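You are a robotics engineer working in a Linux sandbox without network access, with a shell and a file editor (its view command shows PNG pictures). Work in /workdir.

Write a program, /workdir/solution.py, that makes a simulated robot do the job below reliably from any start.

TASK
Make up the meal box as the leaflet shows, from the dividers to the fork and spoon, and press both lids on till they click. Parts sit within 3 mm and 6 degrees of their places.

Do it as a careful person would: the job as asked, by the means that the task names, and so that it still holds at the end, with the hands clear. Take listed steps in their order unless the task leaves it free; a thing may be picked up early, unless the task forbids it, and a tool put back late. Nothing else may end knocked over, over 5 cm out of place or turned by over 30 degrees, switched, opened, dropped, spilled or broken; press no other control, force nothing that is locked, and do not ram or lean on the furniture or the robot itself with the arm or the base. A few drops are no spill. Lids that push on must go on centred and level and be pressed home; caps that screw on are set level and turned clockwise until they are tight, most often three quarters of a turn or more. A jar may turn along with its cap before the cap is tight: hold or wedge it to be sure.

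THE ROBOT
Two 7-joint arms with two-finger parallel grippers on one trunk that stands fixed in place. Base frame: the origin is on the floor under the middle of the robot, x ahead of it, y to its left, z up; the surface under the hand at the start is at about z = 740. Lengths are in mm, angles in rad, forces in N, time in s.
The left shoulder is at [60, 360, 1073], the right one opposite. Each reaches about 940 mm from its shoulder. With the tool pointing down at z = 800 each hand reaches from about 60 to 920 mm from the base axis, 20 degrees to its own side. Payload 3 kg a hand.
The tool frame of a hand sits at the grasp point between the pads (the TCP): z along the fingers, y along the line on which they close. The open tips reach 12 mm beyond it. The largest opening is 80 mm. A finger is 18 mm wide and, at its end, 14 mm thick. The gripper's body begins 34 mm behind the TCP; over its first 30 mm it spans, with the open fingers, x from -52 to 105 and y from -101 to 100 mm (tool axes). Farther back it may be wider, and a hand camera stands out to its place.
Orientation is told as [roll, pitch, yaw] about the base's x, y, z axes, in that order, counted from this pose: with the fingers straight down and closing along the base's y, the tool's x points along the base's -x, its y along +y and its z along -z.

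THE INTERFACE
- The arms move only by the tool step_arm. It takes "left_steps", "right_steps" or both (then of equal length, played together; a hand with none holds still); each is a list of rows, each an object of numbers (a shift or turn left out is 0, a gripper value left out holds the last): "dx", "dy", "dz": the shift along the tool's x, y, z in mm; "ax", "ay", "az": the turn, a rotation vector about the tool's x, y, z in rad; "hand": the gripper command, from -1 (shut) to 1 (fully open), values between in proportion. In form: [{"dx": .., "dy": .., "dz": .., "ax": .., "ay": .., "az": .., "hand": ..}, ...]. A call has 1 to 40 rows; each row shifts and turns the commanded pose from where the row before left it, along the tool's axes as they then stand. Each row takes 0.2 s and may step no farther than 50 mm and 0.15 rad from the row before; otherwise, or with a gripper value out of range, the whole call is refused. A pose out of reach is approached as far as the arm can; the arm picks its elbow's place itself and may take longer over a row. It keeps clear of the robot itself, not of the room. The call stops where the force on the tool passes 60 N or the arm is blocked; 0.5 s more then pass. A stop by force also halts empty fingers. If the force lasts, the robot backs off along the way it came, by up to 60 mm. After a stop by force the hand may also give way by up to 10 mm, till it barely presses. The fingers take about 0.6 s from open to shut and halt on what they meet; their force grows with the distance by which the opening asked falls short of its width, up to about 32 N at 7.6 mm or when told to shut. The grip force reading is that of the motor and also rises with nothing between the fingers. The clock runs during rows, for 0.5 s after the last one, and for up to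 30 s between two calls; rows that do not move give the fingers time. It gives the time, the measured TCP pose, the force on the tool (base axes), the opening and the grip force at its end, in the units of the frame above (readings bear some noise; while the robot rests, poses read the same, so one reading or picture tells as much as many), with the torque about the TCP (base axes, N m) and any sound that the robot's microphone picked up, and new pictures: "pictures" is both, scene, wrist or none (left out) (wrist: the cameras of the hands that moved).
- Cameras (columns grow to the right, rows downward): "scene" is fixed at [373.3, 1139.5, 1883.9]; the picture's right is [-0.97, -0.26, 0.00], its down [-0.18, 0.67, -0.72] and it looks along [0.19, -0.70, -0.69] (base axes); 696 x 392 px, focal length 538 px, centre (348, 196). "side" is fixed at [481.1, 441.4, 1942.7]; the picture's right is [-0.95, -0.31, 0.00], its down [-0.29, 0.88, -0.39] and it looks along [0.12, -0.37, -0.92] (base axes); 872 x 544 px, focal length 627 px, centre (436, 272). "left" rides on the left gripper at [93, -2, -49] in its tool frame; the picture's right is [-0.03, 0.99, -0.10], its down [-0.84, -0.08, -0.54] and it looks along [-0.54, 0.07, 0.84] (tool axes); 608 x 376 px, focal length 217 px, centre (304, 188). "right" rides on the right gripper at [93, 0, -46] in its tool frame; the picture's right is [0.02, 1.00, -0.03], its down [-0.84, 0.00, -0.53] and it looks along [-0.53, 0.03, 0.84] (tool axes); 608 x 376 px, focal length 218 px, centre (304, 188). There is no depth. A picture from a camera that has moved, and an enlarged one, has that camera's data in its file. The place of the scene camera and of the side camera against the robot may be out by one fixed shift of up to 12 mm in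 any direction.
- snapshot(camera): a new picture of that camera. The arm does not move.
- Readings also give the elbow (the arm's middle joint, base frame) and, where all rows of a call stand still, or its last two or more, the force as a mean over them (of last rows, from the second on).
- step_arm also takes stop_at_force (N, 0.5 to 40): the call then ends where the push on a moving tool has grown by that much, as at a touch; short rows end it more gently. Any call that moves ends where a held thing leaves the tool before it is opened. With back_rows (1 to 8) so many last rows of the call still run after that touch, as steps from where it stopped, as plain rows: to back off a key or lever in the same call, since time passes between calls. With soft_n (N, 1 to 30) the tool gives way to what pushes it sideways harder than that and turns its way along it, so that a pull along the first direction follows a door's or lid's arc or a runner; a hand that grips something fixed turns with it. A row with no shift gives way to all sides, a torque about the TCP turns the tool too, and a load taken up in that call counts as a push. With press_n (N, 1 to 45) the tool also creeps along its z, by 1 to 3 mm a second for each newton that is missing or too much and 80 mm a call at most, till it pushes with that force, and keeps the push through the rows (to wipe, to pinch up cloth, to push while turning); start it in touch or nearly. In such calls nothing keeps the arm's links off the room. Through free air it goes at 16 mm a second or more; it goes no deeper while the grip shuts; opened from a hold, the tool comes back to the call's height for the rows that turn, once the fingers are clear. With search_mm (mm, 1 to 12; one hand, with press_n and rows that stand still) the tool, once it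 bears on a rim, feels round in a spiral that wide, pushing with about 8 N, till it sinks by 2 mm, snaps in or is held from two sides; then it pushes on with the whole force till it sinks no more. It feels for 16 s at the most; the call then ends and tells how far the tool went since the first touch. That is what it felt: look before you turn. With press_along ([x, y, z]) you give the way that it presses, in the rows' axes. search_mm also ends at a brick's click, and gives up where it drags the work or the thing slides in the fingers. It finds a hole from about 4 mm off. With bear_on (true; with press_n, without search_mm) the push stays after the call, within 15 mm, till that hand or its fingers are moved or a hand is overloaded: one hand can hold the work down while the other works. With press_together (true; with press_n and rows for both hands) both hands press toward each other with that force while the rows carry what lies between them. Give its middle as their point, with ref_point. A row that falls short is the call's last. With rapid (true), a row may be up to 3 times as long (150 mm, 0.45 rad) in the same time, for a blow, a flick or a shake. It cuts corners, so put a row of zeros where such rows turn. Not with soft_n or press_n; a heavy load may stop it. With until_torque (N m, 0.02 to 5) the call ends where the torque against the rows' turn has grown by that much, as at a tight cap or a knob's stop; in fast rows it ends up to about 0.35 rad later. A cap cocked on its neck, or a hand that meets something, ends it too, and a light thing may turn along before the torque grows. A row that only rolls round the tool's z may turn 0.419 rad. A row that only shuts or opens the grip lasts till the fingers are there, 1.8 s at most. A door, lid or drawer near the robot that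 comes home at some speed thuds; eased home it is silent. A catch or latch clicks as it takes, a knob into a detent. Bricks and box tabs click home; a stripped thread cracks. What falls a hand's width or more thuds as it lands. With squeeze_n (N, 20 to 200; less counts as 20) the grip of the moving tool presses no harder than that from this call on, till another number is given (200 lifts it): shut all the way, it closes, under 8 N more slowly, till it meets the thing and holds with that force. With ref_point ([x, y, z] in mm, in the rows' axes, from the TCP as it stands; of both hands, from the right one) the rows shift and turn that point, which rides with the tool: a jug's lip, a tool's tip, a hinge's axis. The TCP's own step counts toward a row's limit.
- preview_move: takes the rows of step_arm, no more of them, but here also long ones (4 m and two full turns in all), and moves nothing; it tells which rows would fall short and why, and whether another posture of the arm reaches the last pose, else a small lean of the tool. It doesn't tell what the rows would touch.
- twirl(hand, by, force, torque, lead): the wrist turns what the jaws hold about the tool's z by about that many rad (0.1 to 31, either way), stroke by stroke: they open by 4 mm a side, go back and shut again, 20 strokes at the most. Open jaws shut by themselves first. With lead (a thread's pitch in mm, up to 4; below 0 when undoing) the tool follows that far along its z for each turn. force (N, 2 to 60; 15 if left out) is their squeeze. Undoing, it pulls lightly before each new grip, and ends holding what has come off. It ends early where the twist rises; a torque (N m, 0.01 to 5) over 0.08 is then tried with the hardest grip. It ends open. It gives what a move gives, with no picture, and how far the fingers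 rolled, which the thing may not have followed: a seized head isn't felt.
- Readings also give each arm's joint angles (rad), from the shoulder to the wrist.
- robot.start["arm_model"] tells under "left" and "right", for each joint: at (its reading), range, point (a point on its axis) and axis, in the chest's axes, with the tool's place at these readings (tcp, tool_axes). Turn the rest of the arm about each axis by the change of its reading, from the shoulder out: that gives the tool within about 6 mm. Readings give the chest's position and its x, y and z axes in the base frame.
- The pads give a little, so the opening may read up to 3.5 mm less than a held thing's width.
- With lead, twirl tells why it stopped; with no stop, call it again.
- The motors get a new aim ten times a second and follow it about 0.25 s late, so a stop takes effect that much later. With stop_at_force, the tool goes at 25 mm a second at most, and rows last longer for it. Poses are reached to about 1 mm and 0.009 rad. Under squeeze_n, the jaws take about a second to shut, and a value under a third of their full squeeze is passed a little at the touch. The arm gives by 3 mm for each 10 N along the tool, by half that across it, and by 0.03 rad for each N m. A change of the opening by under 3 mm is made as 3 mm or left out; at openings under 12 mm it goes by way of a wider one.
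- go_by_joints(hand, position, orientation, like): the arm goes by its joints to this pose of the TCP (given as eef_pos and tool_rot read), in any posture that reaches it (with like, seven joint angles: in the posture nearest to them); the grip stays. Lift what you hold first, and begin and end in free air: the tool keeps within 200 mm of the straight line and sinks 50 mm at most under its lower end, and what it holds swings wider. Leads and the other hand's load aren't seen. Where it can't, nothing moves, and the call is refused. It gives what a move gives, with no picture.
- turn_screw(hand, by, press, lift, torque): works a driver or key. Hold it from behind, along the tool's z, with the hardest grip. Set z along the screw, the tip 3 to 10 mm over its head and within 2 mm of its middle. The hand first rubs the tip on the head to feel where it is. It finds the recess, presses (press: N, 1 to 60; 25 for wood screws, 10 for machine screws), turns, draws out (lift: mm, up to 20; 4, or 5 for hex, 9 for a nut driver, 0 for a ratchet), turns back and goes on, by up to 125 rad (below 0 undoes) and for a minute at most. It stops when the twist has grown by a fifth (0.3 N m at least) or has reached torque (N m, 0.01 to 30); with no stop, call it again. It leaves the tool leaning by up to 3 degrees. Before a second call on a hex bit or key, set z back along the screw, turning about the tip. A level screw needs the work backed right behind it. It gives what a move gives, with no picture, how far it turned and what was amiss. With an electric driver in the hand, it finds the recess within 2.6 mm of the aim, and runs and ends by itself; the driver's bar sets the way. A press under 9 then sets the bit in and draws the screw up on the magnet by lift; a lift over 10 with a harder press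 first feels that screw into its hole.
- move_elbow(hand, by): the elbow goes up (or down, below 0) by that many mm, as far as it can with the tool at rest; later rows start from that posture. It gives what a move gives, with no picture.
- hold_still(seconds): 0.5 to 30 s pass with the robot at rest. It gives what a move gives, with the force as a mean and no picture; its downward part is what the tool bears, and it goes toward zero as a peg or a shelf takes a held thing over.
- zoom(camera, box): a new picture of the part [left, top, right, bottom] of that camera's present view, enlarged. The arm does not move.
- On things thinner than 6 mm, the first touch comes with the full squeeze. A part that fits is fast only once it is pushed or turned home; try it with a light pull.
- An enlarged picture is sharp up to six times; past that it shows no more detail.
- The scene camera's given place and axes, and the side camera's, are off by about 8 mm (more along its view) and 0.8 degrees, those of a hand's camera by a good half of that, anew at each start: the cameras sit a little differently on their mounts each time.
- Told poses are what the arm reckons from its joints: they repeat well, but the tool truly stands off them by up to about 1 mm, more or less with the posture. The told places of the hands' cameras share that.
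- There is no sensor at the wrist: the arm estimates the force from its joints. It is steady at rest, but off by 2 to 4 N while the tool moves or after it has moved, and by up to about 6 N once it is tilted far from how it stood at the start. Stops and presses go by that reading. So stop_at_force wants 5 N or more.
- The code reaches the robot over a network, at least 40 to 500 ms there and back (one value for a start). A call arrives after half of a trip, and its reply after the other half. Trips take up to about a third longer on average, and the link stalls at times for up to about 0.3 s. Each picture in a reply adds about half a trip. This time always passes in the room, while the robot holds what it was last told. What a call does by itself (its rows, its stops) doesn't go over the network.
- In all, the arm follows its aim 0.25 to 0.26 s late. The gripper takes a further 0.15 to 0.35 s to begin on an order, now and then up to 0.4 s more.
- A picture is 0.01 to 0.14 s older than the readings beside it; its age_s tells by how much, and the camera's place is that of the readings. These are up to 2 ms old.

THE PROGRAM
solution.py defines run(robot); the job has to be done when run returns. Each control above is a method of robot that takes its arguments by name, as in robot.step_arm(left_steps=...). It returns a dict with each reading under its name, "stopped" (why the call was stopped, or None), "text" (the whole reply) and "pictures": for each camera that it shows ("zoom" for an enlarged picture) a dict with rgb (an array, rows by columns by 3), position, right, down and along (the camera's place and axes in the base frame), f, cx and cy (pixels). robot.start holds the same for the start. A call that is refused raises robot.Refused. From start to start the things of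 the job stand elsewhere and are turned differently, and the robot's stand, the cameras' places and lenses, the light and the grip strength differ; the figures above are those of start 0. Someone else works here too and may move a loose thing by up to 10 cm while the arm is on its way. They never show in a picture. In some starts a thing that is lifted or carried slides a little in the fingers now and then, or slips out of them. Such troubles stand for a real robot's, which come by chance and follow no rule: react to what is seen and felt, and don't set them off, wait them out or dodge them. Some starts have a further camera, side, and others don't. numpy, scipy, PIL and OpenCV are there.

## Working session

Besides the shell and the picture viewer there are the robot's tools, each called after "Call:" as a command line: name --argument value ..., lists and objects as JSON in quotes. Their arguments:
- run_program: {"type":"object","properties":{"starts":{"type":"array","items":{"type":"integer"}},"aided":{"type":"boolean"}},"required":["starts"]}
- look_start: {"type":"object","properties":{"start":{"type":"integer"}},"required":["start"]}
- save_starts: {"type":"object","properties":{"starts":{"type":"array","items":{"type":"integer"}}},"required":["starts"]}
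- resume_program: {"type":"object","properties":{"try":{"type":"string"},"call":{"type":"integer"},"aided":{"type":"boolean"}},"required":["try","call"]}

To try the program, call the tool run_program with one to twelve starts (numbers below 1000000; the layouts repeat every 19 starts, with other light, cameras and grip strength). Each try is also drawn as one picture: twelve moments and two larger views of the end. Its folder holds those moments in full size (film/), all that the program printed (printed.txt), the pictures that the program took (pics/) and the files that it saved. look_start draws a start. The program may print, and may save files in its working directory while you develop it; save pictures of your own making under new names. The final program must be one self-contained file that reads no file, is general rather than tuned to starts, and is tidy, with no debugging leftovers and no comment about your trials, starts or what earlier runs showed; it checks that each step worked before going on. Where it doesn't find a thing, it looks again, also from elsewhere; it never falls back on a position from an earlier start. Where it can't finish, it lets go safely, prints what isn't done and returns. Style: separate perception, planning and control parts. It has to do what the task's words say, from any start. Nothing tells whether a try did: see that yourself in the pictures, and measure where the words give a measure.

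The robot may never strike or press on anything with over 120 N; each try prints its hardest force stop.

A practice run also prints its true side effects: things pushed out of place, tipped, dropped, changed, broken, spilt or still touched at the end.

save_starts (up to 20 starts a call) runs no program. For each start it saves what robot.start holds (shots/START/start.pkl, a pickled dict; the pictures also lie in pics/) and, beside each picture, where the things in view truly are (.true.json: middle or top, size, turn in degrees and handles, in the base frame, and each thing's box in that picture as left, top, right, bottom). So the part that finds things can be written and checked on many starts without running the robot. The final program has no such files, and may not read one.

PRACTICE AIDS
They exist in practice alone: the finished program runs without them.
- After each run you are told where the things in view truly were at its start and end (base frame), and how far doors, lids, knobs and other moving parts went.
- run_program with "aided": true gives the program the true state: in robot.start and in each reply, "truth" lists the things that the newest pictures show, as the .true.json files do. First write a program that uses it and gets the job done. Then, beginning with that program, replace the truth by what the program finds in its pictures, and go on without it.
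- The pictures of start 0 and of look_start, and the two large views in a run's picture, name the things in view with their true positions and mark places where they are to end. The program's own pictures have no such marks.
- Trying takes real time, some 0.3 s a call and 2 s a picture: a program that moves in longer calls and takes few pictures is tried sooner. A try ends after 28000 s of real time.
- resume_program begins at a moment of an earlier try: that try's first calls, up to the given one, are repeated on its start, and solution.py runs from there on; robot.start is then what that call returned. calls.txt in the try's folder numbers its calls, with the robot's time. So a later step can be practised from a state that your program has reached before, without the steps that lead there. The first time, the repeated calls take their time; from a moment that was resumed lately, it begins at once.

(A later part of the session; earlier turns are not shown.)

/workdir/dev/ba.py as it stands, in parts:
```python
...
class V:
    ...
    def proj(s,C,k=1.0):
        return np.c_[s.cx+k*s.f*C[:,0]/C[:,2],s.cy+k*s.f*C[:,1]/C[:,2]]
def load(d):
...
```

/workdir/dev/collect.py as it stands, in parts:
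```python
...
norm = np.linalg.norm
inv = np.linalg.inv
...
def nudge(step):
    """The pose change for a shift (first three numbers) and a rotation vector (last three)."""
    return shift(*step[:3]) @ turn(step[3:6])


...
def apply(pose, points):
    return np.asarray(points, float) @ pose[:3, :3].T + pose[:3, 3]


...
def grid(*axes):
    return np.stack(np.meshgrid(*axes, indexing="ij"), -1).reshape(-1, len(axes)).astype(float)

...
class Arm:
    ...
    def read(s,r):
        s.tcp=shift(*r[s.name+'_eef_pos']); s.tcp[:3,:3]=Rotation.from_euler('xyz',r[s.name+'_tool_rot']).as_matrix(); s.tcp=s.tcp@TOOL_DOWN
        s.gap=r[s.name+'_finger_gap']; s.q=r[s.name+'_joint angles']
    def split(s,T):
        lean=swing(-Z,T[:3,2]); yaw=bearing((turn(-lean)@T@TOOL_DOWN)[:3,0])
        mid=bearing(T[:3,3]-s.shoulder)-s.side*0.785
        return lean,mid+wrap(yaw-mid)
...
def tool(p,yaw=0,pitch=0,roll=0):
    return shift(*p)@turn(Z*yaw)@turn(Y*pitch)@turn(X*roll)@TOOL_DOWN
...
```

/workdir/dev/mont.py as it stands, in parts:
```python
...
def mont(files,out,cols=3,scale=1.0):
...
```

```bash
cd /workdir; cat dev/collect.py; cat dev/mont.py dev/showlog.py
```

```text
"""Makes up the meal box of the leaflet with a two-armed robot.

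Parts of this file: geometry, shapes, perception, planning, control and the job itself.
Lengths are in mm, angles in rad, forces in N; poses are 4 x 4 matrices in the base frame.
"""
import itertools
from dataclasses import dataclass, field, replace

import cv2
import numpy as np
from scipy.spatial.transform import Rotation


# ======================================================================================
# Geometry
# ======================================================================================

X, Y, Z = np.eye(3)
TOOL_DOWN = np.diag([-1.0, 1.0, -1.0, 1.0])
norm = np.linalg.norm
inv = np.linalg.inv


def shift(x=0.0, y=0.0, z=0.0):
    pose = np.eye(4)
    pose[:3, 3] = x, y, z
    return pose


def turn(vector):
    pose = np.eye(4)
    pose[:3, :3] = cv2.Rodrigues(np.asarray(vector, float))[0]
    return pose


def rotvec(pose):
    return Rotation.from_matrix(pose[:3, :3]).as_rotvec()


def nudge(step):
    """The pose change for a shift (first three numbers) and a rotation vector (last three)."""
    return shift(*step[:3]) @ turn(step[3:6])


def difference(a, b):
    """Shift and rotation vector from pose a to pose b, in a's axes."""
    change = inv(a) @ b
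    return np.r_[change[:3, 3], rotvec(change)]


def apply(pose, points):
    return np.asarray(points, float) @ pose[:3, :3].T + pose[:3, 3]


def raised(pose, height):
    return shift(z=height) @ pose


def at_height(pose, z):
    return raised(pose, z - pose[2, 3])


def wrap(angle):
    return (angle + np.pi) % (2 * np.pi) - np.pi


def bearing(vector):
    return float(np.arctan2(vector[1], vector[0]))


def swing(a, b):
    """Rotation vector of the shortest turn that takes the unit vector a to b."""
    axis = np.cross(a, b)
    return axis / max(norm(axis), 1e-12) * np.arctan2(norm(axis), np.dot(a, b))


def tilt(pose):
    return float(np.arccos(np.clip(pose[2, 2], -1, 1)))


def grid(*axes):
    return np.stack(np.meshgrid(*axes, indexing="ij"), -1).reshape(-1, len(axes)).astype(float)

import pickle
class Arm:
    def __init__(s,name,start):
        s.name=name; s.side=1 if name=='left' else -1
        s.shoulder=np.array(start['chest position'])+start['arm_model'][name]['point'][0]
        s.read(start); s.aim=s.tcp.copy()
    def read(s,r):
        s.tcp=shift(*r[s.name+'_eef_pos']); s.tcp[:3,:3]=Rotation.from_euler('xyz',r[s.name+'_tool_rot']).as_matrix(); s.tcp=s.tcp@TOOL_DOWN
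        s.gap=r[s.name+'_finger_gap']; s.q=r[s.name+'_joint angles']
    def split(s,T):
        lean=swing(-Z,T[:3,2]); yaw=bearing((turn(-lean)@T@TOOL_DOWN)[:3,0])
        mid=bearing(T[:3,3]-s.shoulder)-s.side*0.785
        return lean,mid+wrap(yaw-mid)
    def margin(s,T):
        local=apply(inv(T),s.shoulder)+[0,0,207]
        reach=719.4-np.hypot(np.hypot(*local[:2])-88,local[2])
        return reach, wrap(bearing(local)+s.side*0.785)
    def line(s,a,b):
        (l0,y0),(l1,y1)=s.split(a),s.split(b)
        n=int(max(1,np.ceil(norm(b[:3,3]-a[:3,3])/45),np.ceil((np.hypot(norm(l1-l0),y1-y0))/0.13)))
        return [shift(*(a[:3,3]*(1-t)+b[:3,3]*t))@turn(l0*(1-t)+l1*t)@turn(Z*(y0*(1-t)+y1*t))@TOOL_DOWN for t in np.arange(1,n+1)/n]
def tool(p,yaw=0,pitch=0,roll=0):
    return shift(*p)@turn(Z*yaw)@turn(Y*pitch)@turn(X*roll)@TOOL_DOWN
LOG=[]
class Bot:
    def __init__(s,robot):
        s.r=robot; s.arms={n:Arm(n,robot.start) for n in('left','right')}
        s.mount={n:inv(a.tcp)@s.campose(robot.start['pictures'][n]) for n,a in s.arms.items()}
        s.truth={}
    def campose(s,c):
        T=shift(*c['position']); T[:3,:3]=np.stack([c['right'],c['down'],c['along']],1); return T
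    def go(s,goals,hand=None,still=2,tag=None,**k):
        paths={n:s.arms[n].line(s.arms[n].aim,T) for n,T in goals.items()}
        N=max(map(len,paths.values()))+still
        rows={}
        for n,p in paths.items():
            p=[s.arms[n].aim]+p+[p[-1]]*(N-len(p))
            rows[n]=[dict(zip(('dx','dy','dz','ax','ay','az'),map(float,difference(a,b))),**({} if hand is None else {'hand':hand})) for a,b in zip(p,p[1:])]
        for i in range(0,N,40):
            r=s.r.step_arm(**{n+'_steps':v[i:i+40] for n,v in rows.items()},**({'pictures':'wrist'} if tag and i+40>=N else {}),**k)
        for n,a in s.arms.items():
            a.read(r)
            if n in goals:
                e=difference(goals[n],a.tcp)
                bad=norm(e[:3])>3 or norm(e[3:])>0.025 or r['stopped']
                if bad: print('SHORT',n,np.round(goals[n][:3,3]),np.round(e,2),r['stopped'],a.margin(goals[n]),a.q)
                a.aim=a.tcp.copy() if bad else goals[n]
        if tag:
            for n in goals: s.log(tag,n,r['pictures'][n],r)
        s.last=r
        return r
    def log(s,tag,n,pic,r):
        LOG.append(dict(tag=tag,hand=n,pic=pic,tcp=s.arms[n].tcp.copy(),gap=s.arms[n].gap,q=s.arms[n].q,tcps={k:(a.tcp.copy(),a.gap) for k,a in s.arms.items()},truth=r.get('truth')))
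    def zoom(s,n,P,radius,tag):
        c=apply(inv(s.arms[n].tcp@s.mount[n]),P); f=217
        u,v=304+f*c[0]/c[2],188+f*c[1]/c[2]
        k=float(np.clip(188/(f*radius/c[2]),1,6)); w,h=304/k,188/k
        u=min(max(u,w),608-w); v=min(max(v,h),376-h)
        z=s.r.zoom(camera=n,box=[float(u-w),float(v-h),float(u+w),float(v+h)])
        s.log(tag,n,z['pictures']['zoom'],z)
    def viewpose(s,n,P,dist,az,minz):
        a=s.arms[n]; base=bearing(np.array(P)-a.shoulder)
        for k in (1,0.8,0.6,0.4,0.2):
          for el in (1.1,1.0,0.9,0.8,0.7,0.6):
            T=tool((0,0,0),base+az*k,el-1.0)
            d=dist
            while True:
                T[:3,3]=0; C=T@s.mount[n]
                T[:3,3]=np.array(P)-d*C[:3,2]-C[:3,3]
                if T[2,3]>=minz: break
                d+=10
            m=a.margin(T)
            if m[0]>12 and abs(m[1])<2.5: return T
def dump():
    pickle.dump(LOG,open('log.pkl','wb'))
def run(robot):
    b=Bot(robot)
    for (x,y,z,yaw,pitch) in((620,490,1050,0,0.1),(740,400,1040,-0.9,0.15),(640,170,1050,0,0.1),(740,200,1030,0.7,0.1)):
        b.go({'left':tool((x,y+30,z),yaw,pitch),'right':tool((x,-y+30,z),-yaw,pitch)},tag='survey')
    th={}
    for l in LOG:
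        for t in l['truth']: th[(t['name'],t['centre'][0]//8 if t['name']=='short divider' else 0)]=t
    box=th[('meal box',0)]; z0=box['foot_top_z'][0]
    for n in b.arms:
        b.zoom(n,apply(b.arms[n].tcp,(0,0,0)),40,'f80')
    b.go({n:a.aim for n,a in b.arms.items()},hand=-0.5,still=5)
    for n in b.arms:
        b.zoom(n,apply(b.arms[n].tcp,(0,0,0)),22,'f20')
    park={n:tool((480,a.side*520,1020)) for n,a in b.arms.items()}
    b.go({'right':park['right'],'left':b.arms['left'].aim},hand=1)
    for n,names in(('left',['long divider','short divider','rice tub','stew tub','sauce pot','sauce pot lid']),('right',['meal box lid','takeaway fork','takeaway spoon'])):
        for az,d in((-1.0,260),(0,330),(0.9,260)):
            T=b.viewpose(n,box['centre'],d,az*b.arms[n].side,z0+110)
            if T is None: continue
            b.go({n:T}); b.zoom(n,box['centre'],135,'meal box')
        ts=[t for t in th.values() if t['name'] in names]
        for az in (0.6,-0.6):
            for t in ts:
                r=max(t['size'])/2+8
                T=b.viewpose(n,t['centre'],max(170,2.2*r),az*b.arms[n].side,z0+110)
                if T is None: print('no view',t['name']); continue
                b.go({n:T}); b.zoom(n,t['centre'],r*1.1,t['name'])
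            ts=ts[::-1]
        b.go({n:at_height(b.arms[n].aim,950)},still=0)
        b.go({n:park[n]},still=0)
    dump()
import sys,cv2,numpy as np
def mont(files,out,cols=3,scale=1.0):
    ims=[cv2.imread(f) if isinstance(f,str) else f for f in files]
    h=max(i.shape[0] for i in ims);w=max(i.shape[1] for i in ims)
    rows=(len(ims)+cols-1)//cols
    M=np.zeros((rows*h,cols*w,3),np.uint8)
    for k,i in enumerate(ims):
        r,c=divmod(k,cols);M[r*h:r*h+i.shape[0],c*w:c*w+i.shape[1]]=i
        if isinstance(files[k],str): cv2.putText(M,files[k][-32:],(c*w+4,r*h+14),0,0.45,(0,255,255),1)
    if scale!=1: M=cv2.resize(M,None,fx=scale,fy=scale,interpolation=cv2.INTER_AREA if scale<1 else cv2.INTER_CUBIC)
    cv2.imwrite(out,M)
if __name__=='__main__':
    mont(sys.argv[4:],sys.argv[1],int(sys.argv[2]),float(sys.argv[3]))
import sys,pickle;sys.path.insert(0,'/workdir/dev')
from mont import *
L=pickle.load(open(sys.argv[1]+'/log.pkl','rb'))
def im(i,g=0.7):
    a=L[i]['pic']['rgb'][::-1,::-1,::-1]
    a=(255*(a/255.)**g).astype(np.uint8).copy(); cv2.putText(a,f"{i} {L[i]['tag']}",(5,20),0,0.6,(0,255,255),1); return a
idx=[int(a) for a in sys.argv[2:]] or range(len(L))
mont([im(i) for i in idx],'/workdir/view/a.png',3)
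```

View /workdir/start0/pics/000_side.png

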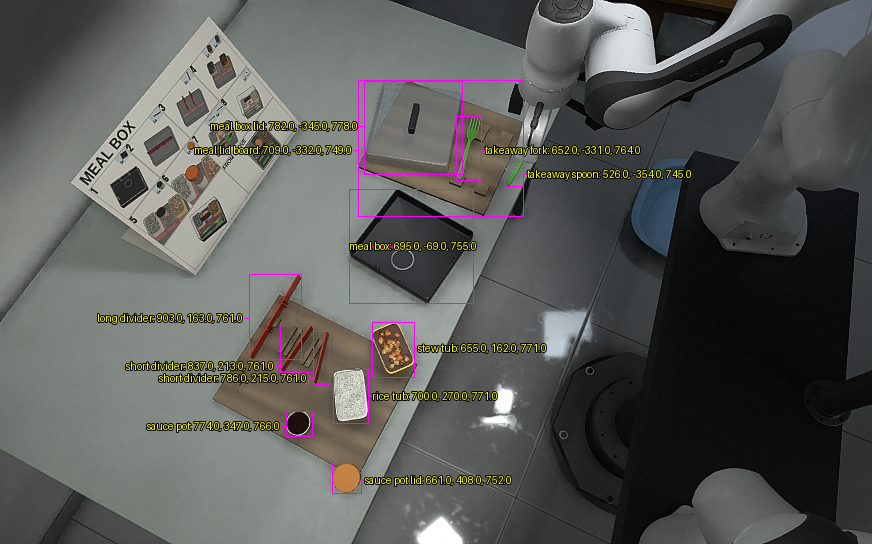

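```bash
cd /workdir; ls shots/0 shots/0/pics; cat dev/base.py | head -40; cat dev/summ.py; python3 -c "
import json
print(open('shots/0/pics/000_scene.true.json').read()[:1800])"
```

```text
shots/0:
pics
start.pkl

shots/0/pics:
000_left.json
000_left.png
000_left.true.json
000_right.json
000_right.png
000_right.true.json
000_scene.json
000_scene.png
000_scene.true.json
000_side.json
000_side.png
000_side.true.json
import numpy as np, cv2, pickle
from scipy.spatial.transform import Rotation as Rot
R0=np.diag([-1.,1,-1])
def rpy(r): return Rot.from_euler('xyz',r).as_matrix()@R0
class Bot:
    def __init__(s,robot):
        s.r=robot; s.last=robot.start
    def pose(s,h):
        return np.array(s.last[h+'_eef_pos'],float), rpy(s.last[h+'_tool_rot'])
    def rows(s,h,p,R,step=45,turn=0.14,hand=None,frm=None):
        p0,Ra=frm or s.pose(h)
        rv=Rot.from_matrix(Ra.T@R).as_rotvec()
        n=int(max(1,np.ceil(np.linalg.norm(p-p0)/step),np.ceil(np.linalg.norm(rv)/turn)))
        out=[]
        for i in range(n):
            Ri=Ra@Rot.from_rotvec(rv*i/n).as_matrix()
            d=Ri.T@(p-p0)/n
            row=dict(zip(('dx','dy','dz','ax','ay','az'),map(float,[*d,*(rv/n)])))
            if hand is not None: row['hand']=hand
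            out.append(row)
        return out
    def go(s,h,p,R,hand=None,step=45,**k):
        rows=s.rows(h,np.array(p,float),R,hand=hand,step=step)
        s.last=s.r.step_arm(**{h+'_steps':rows},**k)
        print('go',h,np.round(p,1),'->',s.last[h+'_eef_pos'],s.last[h+'_tool_rot'],s.last['stopped'],s.last[h+'_wrist_force'],s.last['t'])
        return s.last
def proj(c,P):
    d=np.asarray(P,float)-c['position']
    z=d@c['along']
    return np.stack([c['cx']+c['f']*(d@c['right'])/z,c['cy']+c['f']*(d@c['down'])/z],-1)
LOG=[]
def cam_of(b,h):
    c=b.r.start['pictures'][h]; p=np.array(b.r.start[h+'_eef_pos']);R=rpy(b.r.start[h+'_tool_rot'])
    p1,R1=b.pose(h); M=R1@R.T
    return dict(position=p1+M@(c['position']-p),right=M@c['right'],down=M@c['down'],along=M@c['along'],f=c['f'],cx=c['cx'],cy=c['cy'])
def zoom_at(b,h,P,k,tag=''):
    u,v=proj(cam_of(b,h),P); w,hh=304/k,188/k
    u=min(max(u,w),608-w); v=min(max(v,hh),376-hh)
    z=b.r.zoom(camera=h,box=[float(u-w),float(v-hh),float(u+w),float(v+hh)])
    LOG.append(dict(tag=tag,hand=h,pic=z['pictures']['zoom'],pose=b.pose(h),keys=list(z.keys()),truth=z.get('truth')))
import pickle,json,glob,sys
import numpy as np
for i in range(20):
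    s=pickle.load(open(f'shots/{i}/start.pkl','rb'))
    th={}
    for f in glob.glob(f'shots/{i}/pics/*.true.json'):
        for t in json.load(open(f))['things']:
            th[(t['name'],tuple(t['centre']))]=t
    print('==',i,list(s['pictures']),s['left_eef_pos'],s['right_eef_pos'],s['left_tool_rot'],s['right_tool_rot'],s['chest position'],s['pictures']['scene']['position'],s['pictures']['side']['position'])
    for k in sorted(th):
        t=th[k];print('   %-16s'%t['name'],t['centre'],t['size'],t['yaw'],t['tilt'],t['foot_top_z'],{a:b for a,b in t.items() if a not in('name','centre','size','yaw','tilt','foot_top_z','box')} or '')
{"time_s": 0.0, "things": [{"name": "meal box", "centre": [695.0, -69.0, 755.0], "size": [196.0, 180.0, 30.0], "yaw": -15.0, "tilt": 0, "foot_top_z": [740.0, 770.0], "box": [301, 146, 383, 206]}, {"name": "long divider", "centre": [903.0, 163.0, 761.0], "size": [189.0, 11.0, 25.0], "yaw": -97.0, "tilt": 0, "foot_top_z": [749.0, 774.0], "box": [235, 189, 269, 238]}, {"name": "short divider", "centre": [837.0, 213.0, 761.0], "size": [101.0, 3.0, 25.0], "yaw": 77.0, "tilt": 0, "foot_top_z": [749.0, 774.0], "box": [257, 215, 278, 244]}, {"name": "short divider", "centre": [786.0, 215.0, 761.0], "size": [101.0, 3.0, 25.0], "yaw": 98.0, "tilt": 0, "foot_top_z": [749.0, 774.0], "box": [281, 217, 289, 250]}, {"name": "rice tub", "centre": [700.0, 270.0, 771.0], "size": [57.0, 93.0, 44.0], "yaw": -153.0, "tilt": 0, "foot_top_z": [749.0, 793.0], "box": [295, 233, 321, 271]}, {"name": "stew tub", "centre": [655.0, 162.0, 771.0], "size": [57.0, 93.0, 44.0], "yaw": 42.0, "tilt": 0, "foot_top_z": [749.0, 793.0], "box": [320, 208, 351, 244]}, {"name": "sauce pot", "centre": [774.0, 347.0, 766.0], "size": [44.0, 44.0, 34.0], "yaw": 79.0, "tilt": 0, "foot_top_z":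 [749.0, 783.0], "box": [263, 259, 280, 280]}, {"name": "takeaway fork", "centre": [652.0, -331.0, 764.0], "size": [164.0, 25.0, 12.0], "yaw": -87.0, "tilt": 0, "foot_top_z": [758.0, 770.0], "box": [369, 110, 382, 142]}, {"name": "takeaway spoon", "centre": [526.0, -354.0, 745.0], "size": [157.0, 34.0, 12.0], "yaw": -104.0, "tilt": 0, "foot_top_z": [739.0, 752.0], "box": [401, 118, 423, 146]}, {"name": "sauce pot lid", "centre": [661.0, 408.0, 752.0], "size": [51.0, 51.0, 12.0], "yaw": -113.0, "tilt": 14, "foot_top_z": [737.0, 766.0], "box": [297, 291, 317, 312]}, {"name": "meal box lid", "centre": [782.0, -345.0, 778.0], "size"
```

```bash
cd /workdir/dev; cat > orth.py <<'E'
from ba import *
import os
x=pickle.load(open('ba1.pkl','rb'))
ims=[]
for d in sorted(glob.glob('../runs/00[56]_*'),key=lambda s:int(s.split('start')[1])):
    vs,mount,th=load(d); z=th['meal box']['foot_top_z'][0]+5
    xs=np.arange(1150,400,-2.2);ys=np.arange(720,-680,-2.2)
    P=grid(xs,ys,[z]); acc=0;W=0
    for v in vs:
        if v.tag!='survey':continue
        C=apply(inv(v.tool@mount[v.hand]@nudge(x.get((d,v.hand),np.zeros(6)))),P); uv=v.proj(C).astype(np.float32).reshape(len(xs),len(ys),2)
        im=cv2.remap(v.rgb,uv[...,0],uv[...,1],cv2.INTER_LINEAR).astype(float)
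        ok=(C[:,2].reshape(uv.shape[:2])>20)&(uv[...,0]>0)&(uv[...,0]<607)&(uv[...,1]>0)&(uv[...,1]<290)
        w=ok/(norm(C,axis=1).reshape(ok.shape)/300)**12
        acc=acc+im*w[...,None];W=W+w
    im=(255*(acc/(W[...,None]+1e-12)/255)**.8).astype(np.uint8)[...,::-1].copy()
    for sy in(360,-360): cv2.circle(im,(int((720-sy)/2.2),int((1150-60)/2.2)),int(800/2.2),(255,0,0),1)
    cv2.putText(im,d.split('start')[1],(5,20),0,.7,(0,255,255),2); ims.append(im)
mont(ims[:9],'/workdir/view/a.png',3);mont(ims[9:],'/workdir/view/b.png',3)
E
export OMP_NUM_THREADS=1; python3 orth.py
```

```text
(no output)
```

View /workdir/view/a.png

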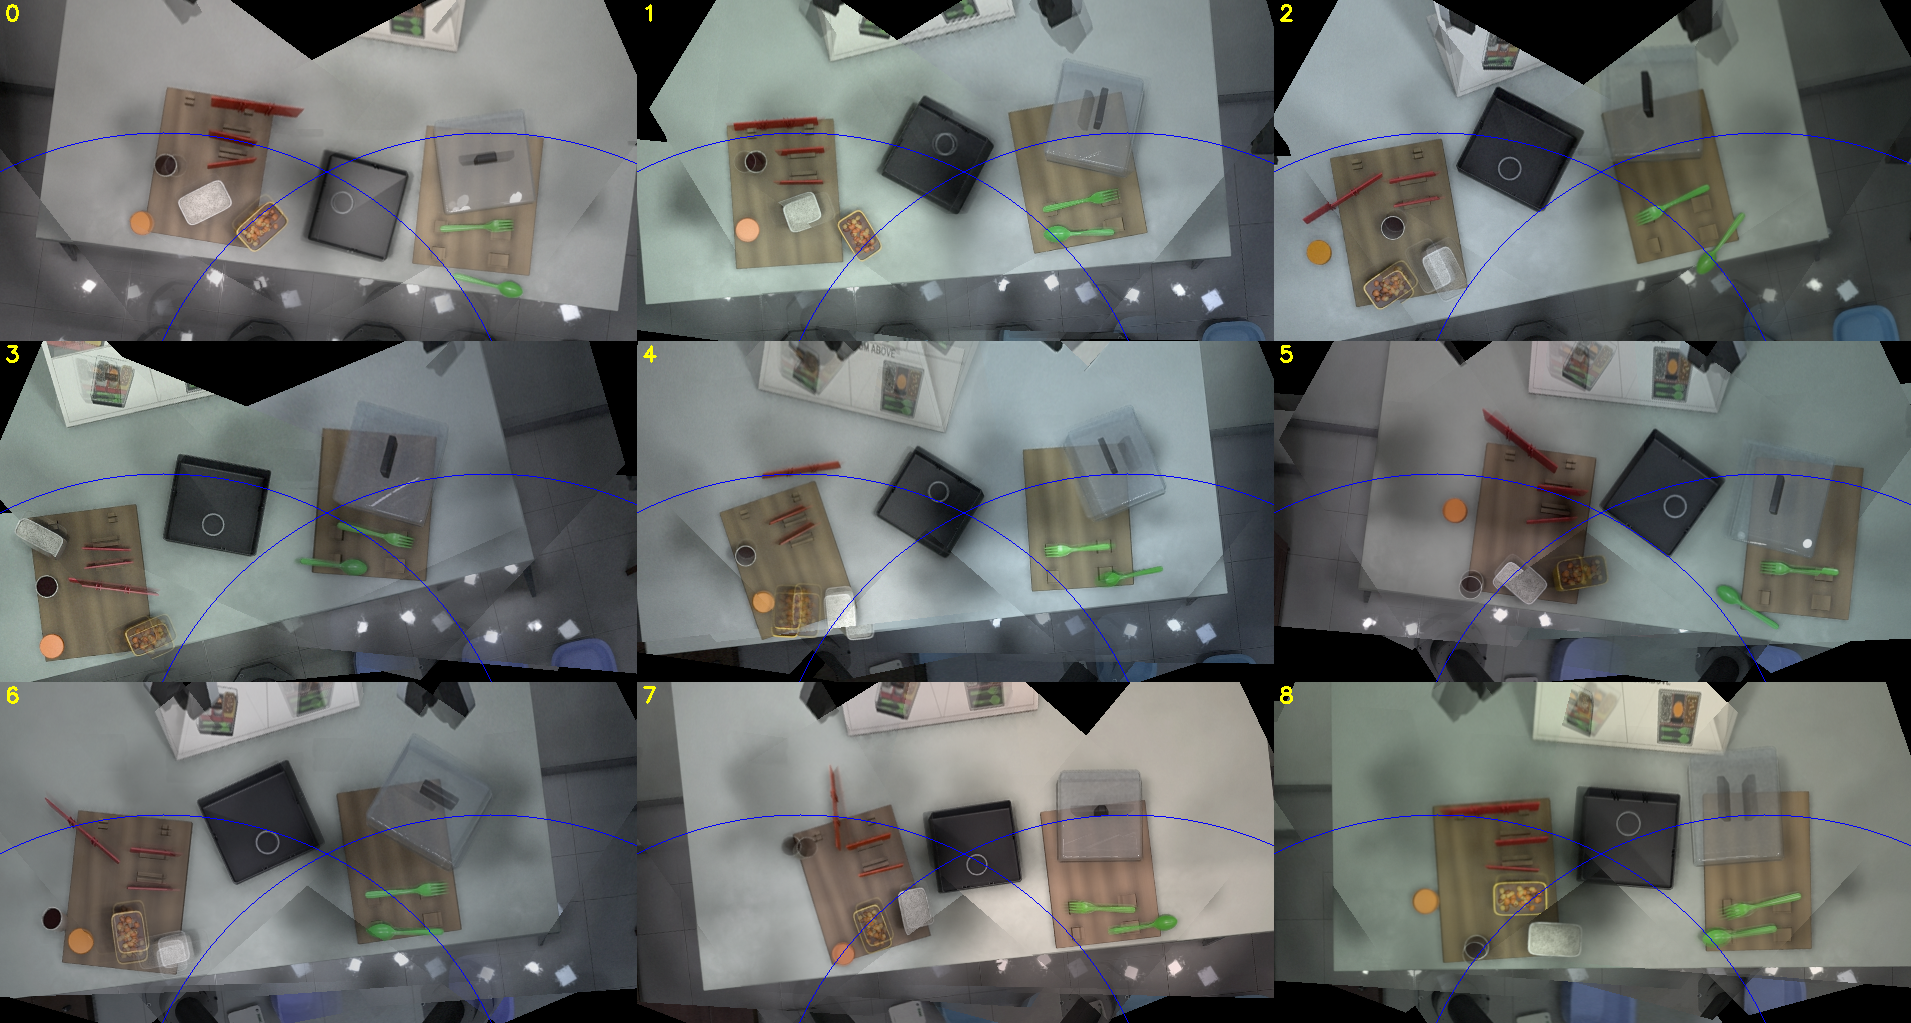

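View /workdir/view/b.png

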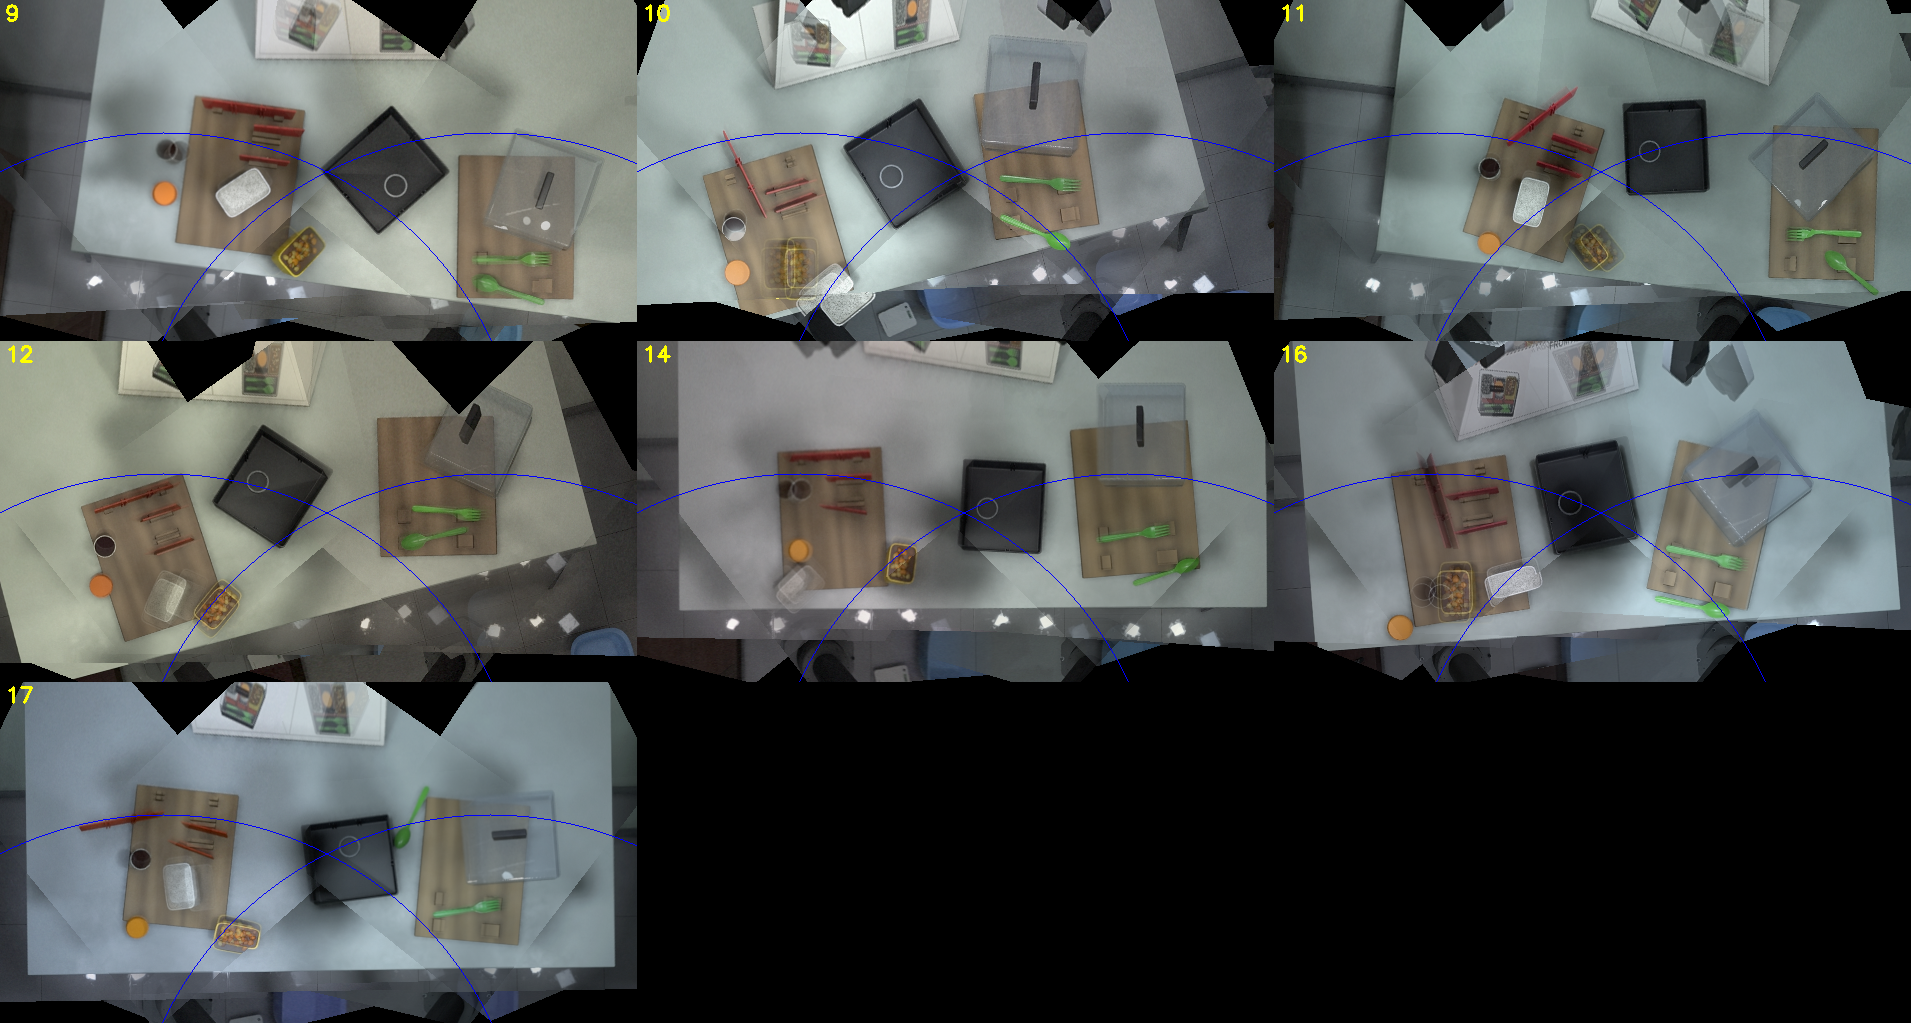

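Call:
save_starts --starts '[20,21,22,23,24,25,26,27,28,29,30,31,32,33,34,35,36,37,55,74]'

```text
shots/20: start.pkl, pics/000_scene.true.json, pics/000_right.true.json, pics/000_left.true.json, pics/000_side.true.json
shots/21: start.pkl, pics/000_scene.true.json, pics/000_right.true.json, pics/000_left.true.json, pics/000_side.true.json
shots/22: start.pkl, pics/000_scene.true.json, pics/000_right.true.json, pics/000_left.true.json, pics/000_side.true.json
shots/23: start.pkl, pics/000_scene.true.json, pics/000_right.true.json, pics/000_left.true.json, pics/000_side.true.json
shots/24: start.pkl, pics/000_scene.true.json, pics/000_right.true.json, pics/000_left.true.json, pics/000_side.true.json
shots/25: start.pkl, pics/000_scene.true.json, pics/000_right.true.json, pics/000_left.true.json, pics/000_side.true.json
shots/26: start.pkl, pics/000_scene.true.json, pics/000_right.true.json, pics/000_left.true.json, pics/000_side.true.json
shots/27: start.pkl, pics/000_scene.true.json, pics/000_right.true.json, pics/000_left.true.json, pics/000_side.true.json
shots/28: start.pkl, pics/000_scene.true.json, pics/000_right.true.json, pics/000_left.true.json, pics/000_side.true.json
shots/29: start.pkl, pics/000_scene.true.json, pics/000_right.true.json, pics/000_left.true.json, pics/000_side.true.json
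shots/30: start.pkl, pics/000_scene.true.json, pics/000_right.true.json, pics/000_left.true.json, pics/000_side.true.json
shots/31: start.pkl, pics/000_scene.true.json, pics/000_right.true.json, pics/000_left.true.json, pics/000_side.true.json
shots/32: start.pkl, pics/000_scene.true.json, pics/000_right.true.json, pics/000_left.true.json, pics/000_side.true.json
shots/33: start.pkl, pics/000_scene.true.json, pics/000_right.true.json, pics/000_left.true.json, pics/000_side.true.json
shots/34: start.pkl, pics/000_scene.true.json, pics/000_right.true.json, pics/000_left.true.json, pics/000_side.true.json
shots/35: start.pkl, pics/000_scene.true.json, pics/000_right.true.json, pics/000_left.true.json, pics/000_side.true.json
shots/36: start.pkl, pics/000_scene.true.json, pics/000_right.true.json, pics/000_left.true.json, pics/000_side.true.json
shots/37: start.pkl, pics/000_scene.true.json, pics/000_right.true.json, pics/000_left.true.json, pics/000_side.true.json
shots/55: start.pkl, pics/000_scene.true.json, pics/000_right.true.json, pics/000_left.true.json, pics/000_side.true.json
shots/74: start.pkl, pics/000_scene.true.json, pics/000_right.true.json, pics/000_left.true.json, pics/000_side.true.json
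```

```bash
cd /workdir; python3 - <<'E'
import json,glob,numpy as np
def T(i):
    th={}
    for f in glob.glob(f'shots/{i}/pics/*.true.json'):
        for t in json.load(open(f))['things']: th[(t['name'],tuple(t['centre']))]=t
    return [th[k] for k in sorted(th)]
for i in (17,36,55,74,2,21):
    print('==',i)
    for t in T(i): print('  ',t['name'][-12:],[int(a) for a in t['centre']],int(t['size'][0]),int(t['yaw']),t['tilt'],end=';')
    print()
for i in list(range(38))+[55,74]:
    print(i,[(t['name'][-8:],t['tilt']) for t in T(i) if t['tilt']>3],end=' ')
E
```

```text
== 17
   ivider board [764, 324, 751] 225 -96 0;   long divider [839, 458, 761] 177 98 4;   meal box [754, -52, 757] 184 -83 0;   meal box lid [797, -404, 779] 191 -86 0;   al lid board [734, -318, 752] 230 -95 0;   rice tub [697, 308, 772] 54 97 0;   sauce pot [754, 420, 767] 41 -51 0;   auce pot lid [612, 421, 754] 48 127 15;   hort divider [776, 294, 763] 95 70 0;   hort divider [819, 265, 763] 95 76 0;   stew tub [596, 200, 768] 54 -12 7;   akeaway fork [650, -307, 763] 154 -81 4;   keaway spoon [853, -186, 747] 147 153 179;
== 36
   ivider board [764, 324, 751] 225 -96 0;   long divider [839, 458, 761] 177 98 4;   meal box [754, -52, 757] 184 -83 0;   meal box lid [797, -404, 779] 191 -86 0;   al lid board [734, -318, 752] 230 -95 0;   rice tub [697, 308, 772] 54 97 0;   sauce pot [754, 420, 767] 41 -51 0;   auce pot lid [611, 421, 754] 48 127 14;   hort divider [776, 294, 763] 95 70 0;   hort divider [819, 265, 763] 95 76 0;   stew tub [596, 200, 768] 54 -12 7;   akeaway fork [650, -307, 763] 154 -81 4;   keaway spoon [851, -184, 747] 147 154 179;
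== 55
   ivider board [764, 324, 751] 225 -96 0;   long divider [839, 458, 761] 177 98 4;   meal box [754, -52, 757] 184 -83 0;   meal box lid [797, -404, 779] 191 -86 0;   al lid board [734, -318, 752] 230 -95 0;   rice tub [697, 308, 772] 54 97 0;   sauce pot [754, 420, 767] 41 -51 0;   auce pot lid [612, 421, 754] 48 127 14;   hort divider [776, 294, 763] 95 70 0;   hort divider [819, 265, 763] 95 76 0;   stew tub [596, 200, 768] 54 -12 7;   akeaway fork [650, -307, 763] 154 -81 4;   keaway spoon [847, -195, 751] 147 150 175;
== 74
   ivider board [764, 324, 751] 225 -96 0;   long divider [839, 457, 761] 177 98 4;   meal box [754, -52, 757] 184 -83 0;   meal box lid [797, -404, 779] 191 -86 0;   al lid board [734, -319, 752] 230 -95 0;   rice tub [697, 307, 772] 54 97 0;   sauce pot [754, 420, 767] 41 -51 0;   auce pot lid [612, 421, 754] 48 127 15;   hort divider [776, 293, 763] 95 70 0;   hort divider [819, 265, 763] 95 76 0;   stew tub [596, 200, 768] 54 -12 7;   akeaway fork [650, -307, 763] 154 -81 4;   keaway spoon [850, -191, 750] 147 148 176;
== 2
   ivider board [660, 446, 756] 249 -80 0;   long divider [709, 565, 770] 196 -57 0;   meal box [812, 186, 763] 203 63 0;   meal box lid [900, -120, 787] 211 3 0;   al lid board [762, -151, 756] 230 -77 0;   rice tub [564, 361, 780] 60 -63 0;   sauce pot [652, 461, 774] 46 -159 0;   auce pot lid [595, 621, 754] 53 -11 0;   hort divider [704, 407, 770] 105 100 0;   hort divider [755, 415, 770] 105 100 0;   stew tub [525, 473, 780] 60 -145 0;   akeaway fork [702, -159, 768] 171 116 4;   keaway spoon [616, -262, 757] 163 143 4;
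== 21
   ivider board [660, 447, 756] 249 -80 0;   long divider [709, 565, 770] 196 -57 0;   meal box [812, 187, 763] 203 63 0;   meal box lid [900, -120, 787] 211 3 0;   al lid board [762, -151, 756] 230 -77 0;   rice tub [564, 361, 780] 60 -63 0;   sauce pot [651, 461, 774] 46 -159 0;   auce pot lid [595, 621, 754] 53 -11 0;   hort divider [704, 407, 770] 105 100 0;   hort divider [755, 416, 770] 105 100 0;   stew tub [525, 473, 780] 60 -145 0;   akeaway fork [702, -159, 768] 171 116 4;   keaway spoon [617, -261, 757] 163 138 4;
0 [(' pot lid', 14)] 1 [(' box lid', 4), ('stew tub', 8)] 2 [('way fork', 4), ('ay spoon', 4)] 3 [] 4 [('ay spoon', 9)] 5 [('ay spoon', 9)] 6 [('auce pot', 17)] 7 [(' divider', 5), ('ay spoon', 7)] 8 [('ay spoon', 4)] 9 [('stew tub', 10), ('ay spoon', 4)] 10 [('way fork', 4), ('ay spoon', 9)] 11 [(' pot lid', 18), ('ay spoon', 9)] 12 [(' pot lid', 14), ('way fork', 4), ('ay spoon', 5)] 13 [] 14 [('stew tub', 10), ('ay spoon', 8)] 15 [] 16 [(' box lid', 4), ('ay spoon', 13)] 17 [(' divider', 4), (' pot lid', 15), ('stew tub', 7), ('way fork', 4), ('ay spoon', 179)] 18 [(' box lid', 4), ('ay spoon', 5)] 19 [(' pot lid', 14)] 20 [(' box lid', 4), ('stew tub', 8)] 21 [('way fork', 4), ('ay spoon', 4)] 22 [] 23 [('ay spoon', 9)] 24 [] 25 [('auce pot', 17)] 26 [(' divider', 5), ('ay spoon', 6)] 27 [('ay spoon', 4)] 28 [('stew tub', 10), ('ay spoon', 4)] 29 [('way fork', 4), ('ay spoon', 9)] 30 [(' pot lid', 18), ('ay spoon', 9)] 31 [(' pot lid', 14), ('way fork', 4), ('ay spoon', 5)] 32 [] 33 [('stew tub', 10), ('ay spoon', 4)] 34 [('ay spoon', 4)] 35 [(' box lid', 4), ('ay spoon', 5)] 36 [(' divider', 4), (' pot lid', 14), ('stew tub', 7), ('way fork', 4), ('ay spoon', 179)] 37 [(' box lid', 4), ('ay spoon', 5)] 55 [(' divider', 4), (' pot lid', 14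), ('stew tub', 7), ('way fork', 4), ('ay spoon', 175)] 74 [(' divider', 4), (' pot lid', 15), ('stew tub', 7), ('way fork', 4), ('ay spoon', 176)] 
```

```bash
cd /workdir; cat dev/leaf.py; ls view; python3 - <<'E'
import json,glob
for i in (0,2,17,7):
    for t in json.load(open(f'shots/{i}/pics/000_side.true.json'))['things']:
        if 'leaf' in t['name'] or 'board' in t['name'] or t['name']=='meal box': print(i,t)
E
python3 dev/showlog.py runs/006_start6 18 19 20 21 22 23 24 25 33
```

```text
from ba import *
L=pickle.load(open('../runs/004_start0/log.pkl','rb'))
im=L[0]['pic']['rgb'][::-1,::-1].copy()
g=cv2.GaussianBlur(im.mean(2),(0,0),.6)
m=(g<0.72*np.median(g[:,:60])).astype(np.uint8);m[:85]=0;m[354:]=0
cs,_=cv2.findContours(m,cv2.RETR_EXTERNAL,cv2.CHAIN_APPROX_NONE); c=max(cs,key=cv2.contourArea)[:,0].astype(float)
x0,y0=c.min(0);x1,y1=c.max(0);print(x0,y0,x1,y1)
def line(p):
    vx,vy,a,b=cv2.fitLine(p.astype(np.float32),cv2.DIST_HUBER,0,.01,.01).ravel(); return np.cross([a,b,1],[a+vx,b+vy,1])
mx=(c[:,0]>x0+40)&(c[:,0]<x1-40);my=(c[:,1]>y0+40)&(c[:,1]<y1-40)
t,b,l,r=line(c[mx&(c[:,1]<y0+30)]),line(c[mx&(c[:,1]>y1-30)]),line(c[my&(c[:,0]<x0+30)]),line(c[my&(c[:,0]>x1-30)])
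P=[np.cross(*a) for a in((t,l),(t,r),(b,r),(b,l))];P=np.float32([p[:2]/p[2] for p in P])
k=6;A,B=101.5+.3,93.5+.3
Q=np.float32([[-A,-B],[A,-B],[A,B],[-A,B]])*k+[630,580]
W=cv2.warpPerspective(im,cv2.getPerspectiveTransform(P,Q.astype(np.float32)),(1260,1160),flags=cv2.INTER_CUBIC)
f=W.astype(float); gr=(f[...,1]-f[...,0]>14)&(f[...,1]-f[...,2]>20)
n,lab,st,ce=cv2.connectedComponentsWithStats(cv2.morphologyEx(gr.astype(np.uint8),cv2.MORPH_CLOSE,np.ones((5,5))))
for i in range(1,n):
    if st[i,4]>3000:
        x,y,w,h=st[i,:4];print('x',(x-630)/k,(x+w-1-630)/k,'y',-(y-580)/k,-(y+h-1-580)/k,'cent',(ce[i]-[630,580])/k)
o=(f[...,0]-f[...,2]>70)&(f[...,0]>150);n,lab,st,ce=cv2.connectedComponentsWithStats(o.astype(np.uint8));i=1+st[1:,4].argmax();print('potlid',(ce[i]-[630,580])/k,st[i,2:4]/k)
W=W[...,::-1].copy()
for a in range(-100,101,10):
    cv2.line(W,(630+a*k,0),(630+a*k,1160),(255,255,0) if a%50==0 else (200,160,0),1); cv2.line(W,(0,580+a*k),(1260,580+a*k),(255,255,0) if a%50==0 else (200,160,0),1)
cv2.imwrite('../view/a.png',cv2.resize(W,None,fx=.8,fy=.8,interpolation=cv2.INTER_AREA))
a.png
b.png
0 {'name': 'meal box', 'centre': [695.0, -69.0, 755.0], 'size': [196.0, 180.0, 30.0], 'yaw': -15.0, 'tilt': 0, 'foot_top_z': [740.0, 770.0], 'box': [349, 189, 473, 303]}
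0 {'name': 'meal lid board', 'centre': [709.0, -332.0, 749.0], 'size': [260.0, 305.0, 18.0], 'yaw': -96.0, 'tilt': 0, 'foot_top_z': [740.0, 758.0], 'box': [358, 80, 523, 216]}
2 {'name': 'meal box', 'centre': [812.0, 186.0, 763.0], 'size': [203.0, 187.0, 31.0], 'yaw': 63.0, 'tilt': 0, 'foot_top_z': [747.0, 779.0], 'box': [442, 248, 554, 359]}
2 {'name': 'divider board', 'centre': [660.0, 446.0, 756.0], 'size': [249.0, 332.0, 18.0], 'yaw': -80.0, 'tilt': 0, 'foot_top_z': [747.0, 765.0], 'box': [559, 197, 663, 330]}
2 {'name': 'meal lid board', 'centre': [762.0, -151.0, 756.0], 'size': [230.0, 341.0, 18.0], 'yaw': -77.0, 'tilt': 0, 'foot_top_z': [747.0, 765.0], 'box': [320, 190, 416, 329]}
17 {'name': 'meal box', 'centre': [754.0, -52.0, 757.0], 'size': [184.0, 169.0, 28.0], 'yaw': -83.0, 'tilt': 0, 'foot_top_z': [743.0, 771.0], 'box': [343, 264, 474, 394]}
17 {'name': 'meal lid board', 'centre': [734.0, -318.0, 752.0], 'size': [230.0, 307.0, 18.0], 'yaw': -95.0, 'tilt': 0, 'foot_top_z': [743.0, 761.0], 'box': [189, 277, 354, 477]}
17 {'name': 'divider board', 'centre': [764.0, 324.0, 751.0], 'size': [225.0, 300.0, 16.0], 'yaw': -96.0, 'tilt': 0, 'foot_top_z': [743.0, 759.0], 'box': [518, 166, 680, 351]}
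7 {'name': 'meal box', 'centre': [782.0, -23.0, 755.0], 'size': [184.0, 169.0, 28.0], 'yaw': 98.0, 'tilt': 0, 'foot_top_z': [741.0, 769.0], 'box': [381, 214, 462, 291]}
7 {'name': 'divider board', 'centre': [705.0, 226.0, 749.0], 'size': [226.0, 301.0, 16.0], 'yaw': -73.0, 'tilt': 0, 'foot_top_z': [741.0, 757.0], 'box': [290, 169, 397, 280]}
7 {'name': 'meal lid board', 'centre': [728.0, -299.0, 750.0], 'size': [232.0, 301.0, 18.0], 'yaw': -83.0, 'tilt': 0, 'foot_top_z': [741.0, 759.0], 'box': [421, 262, 543, 392]}
```

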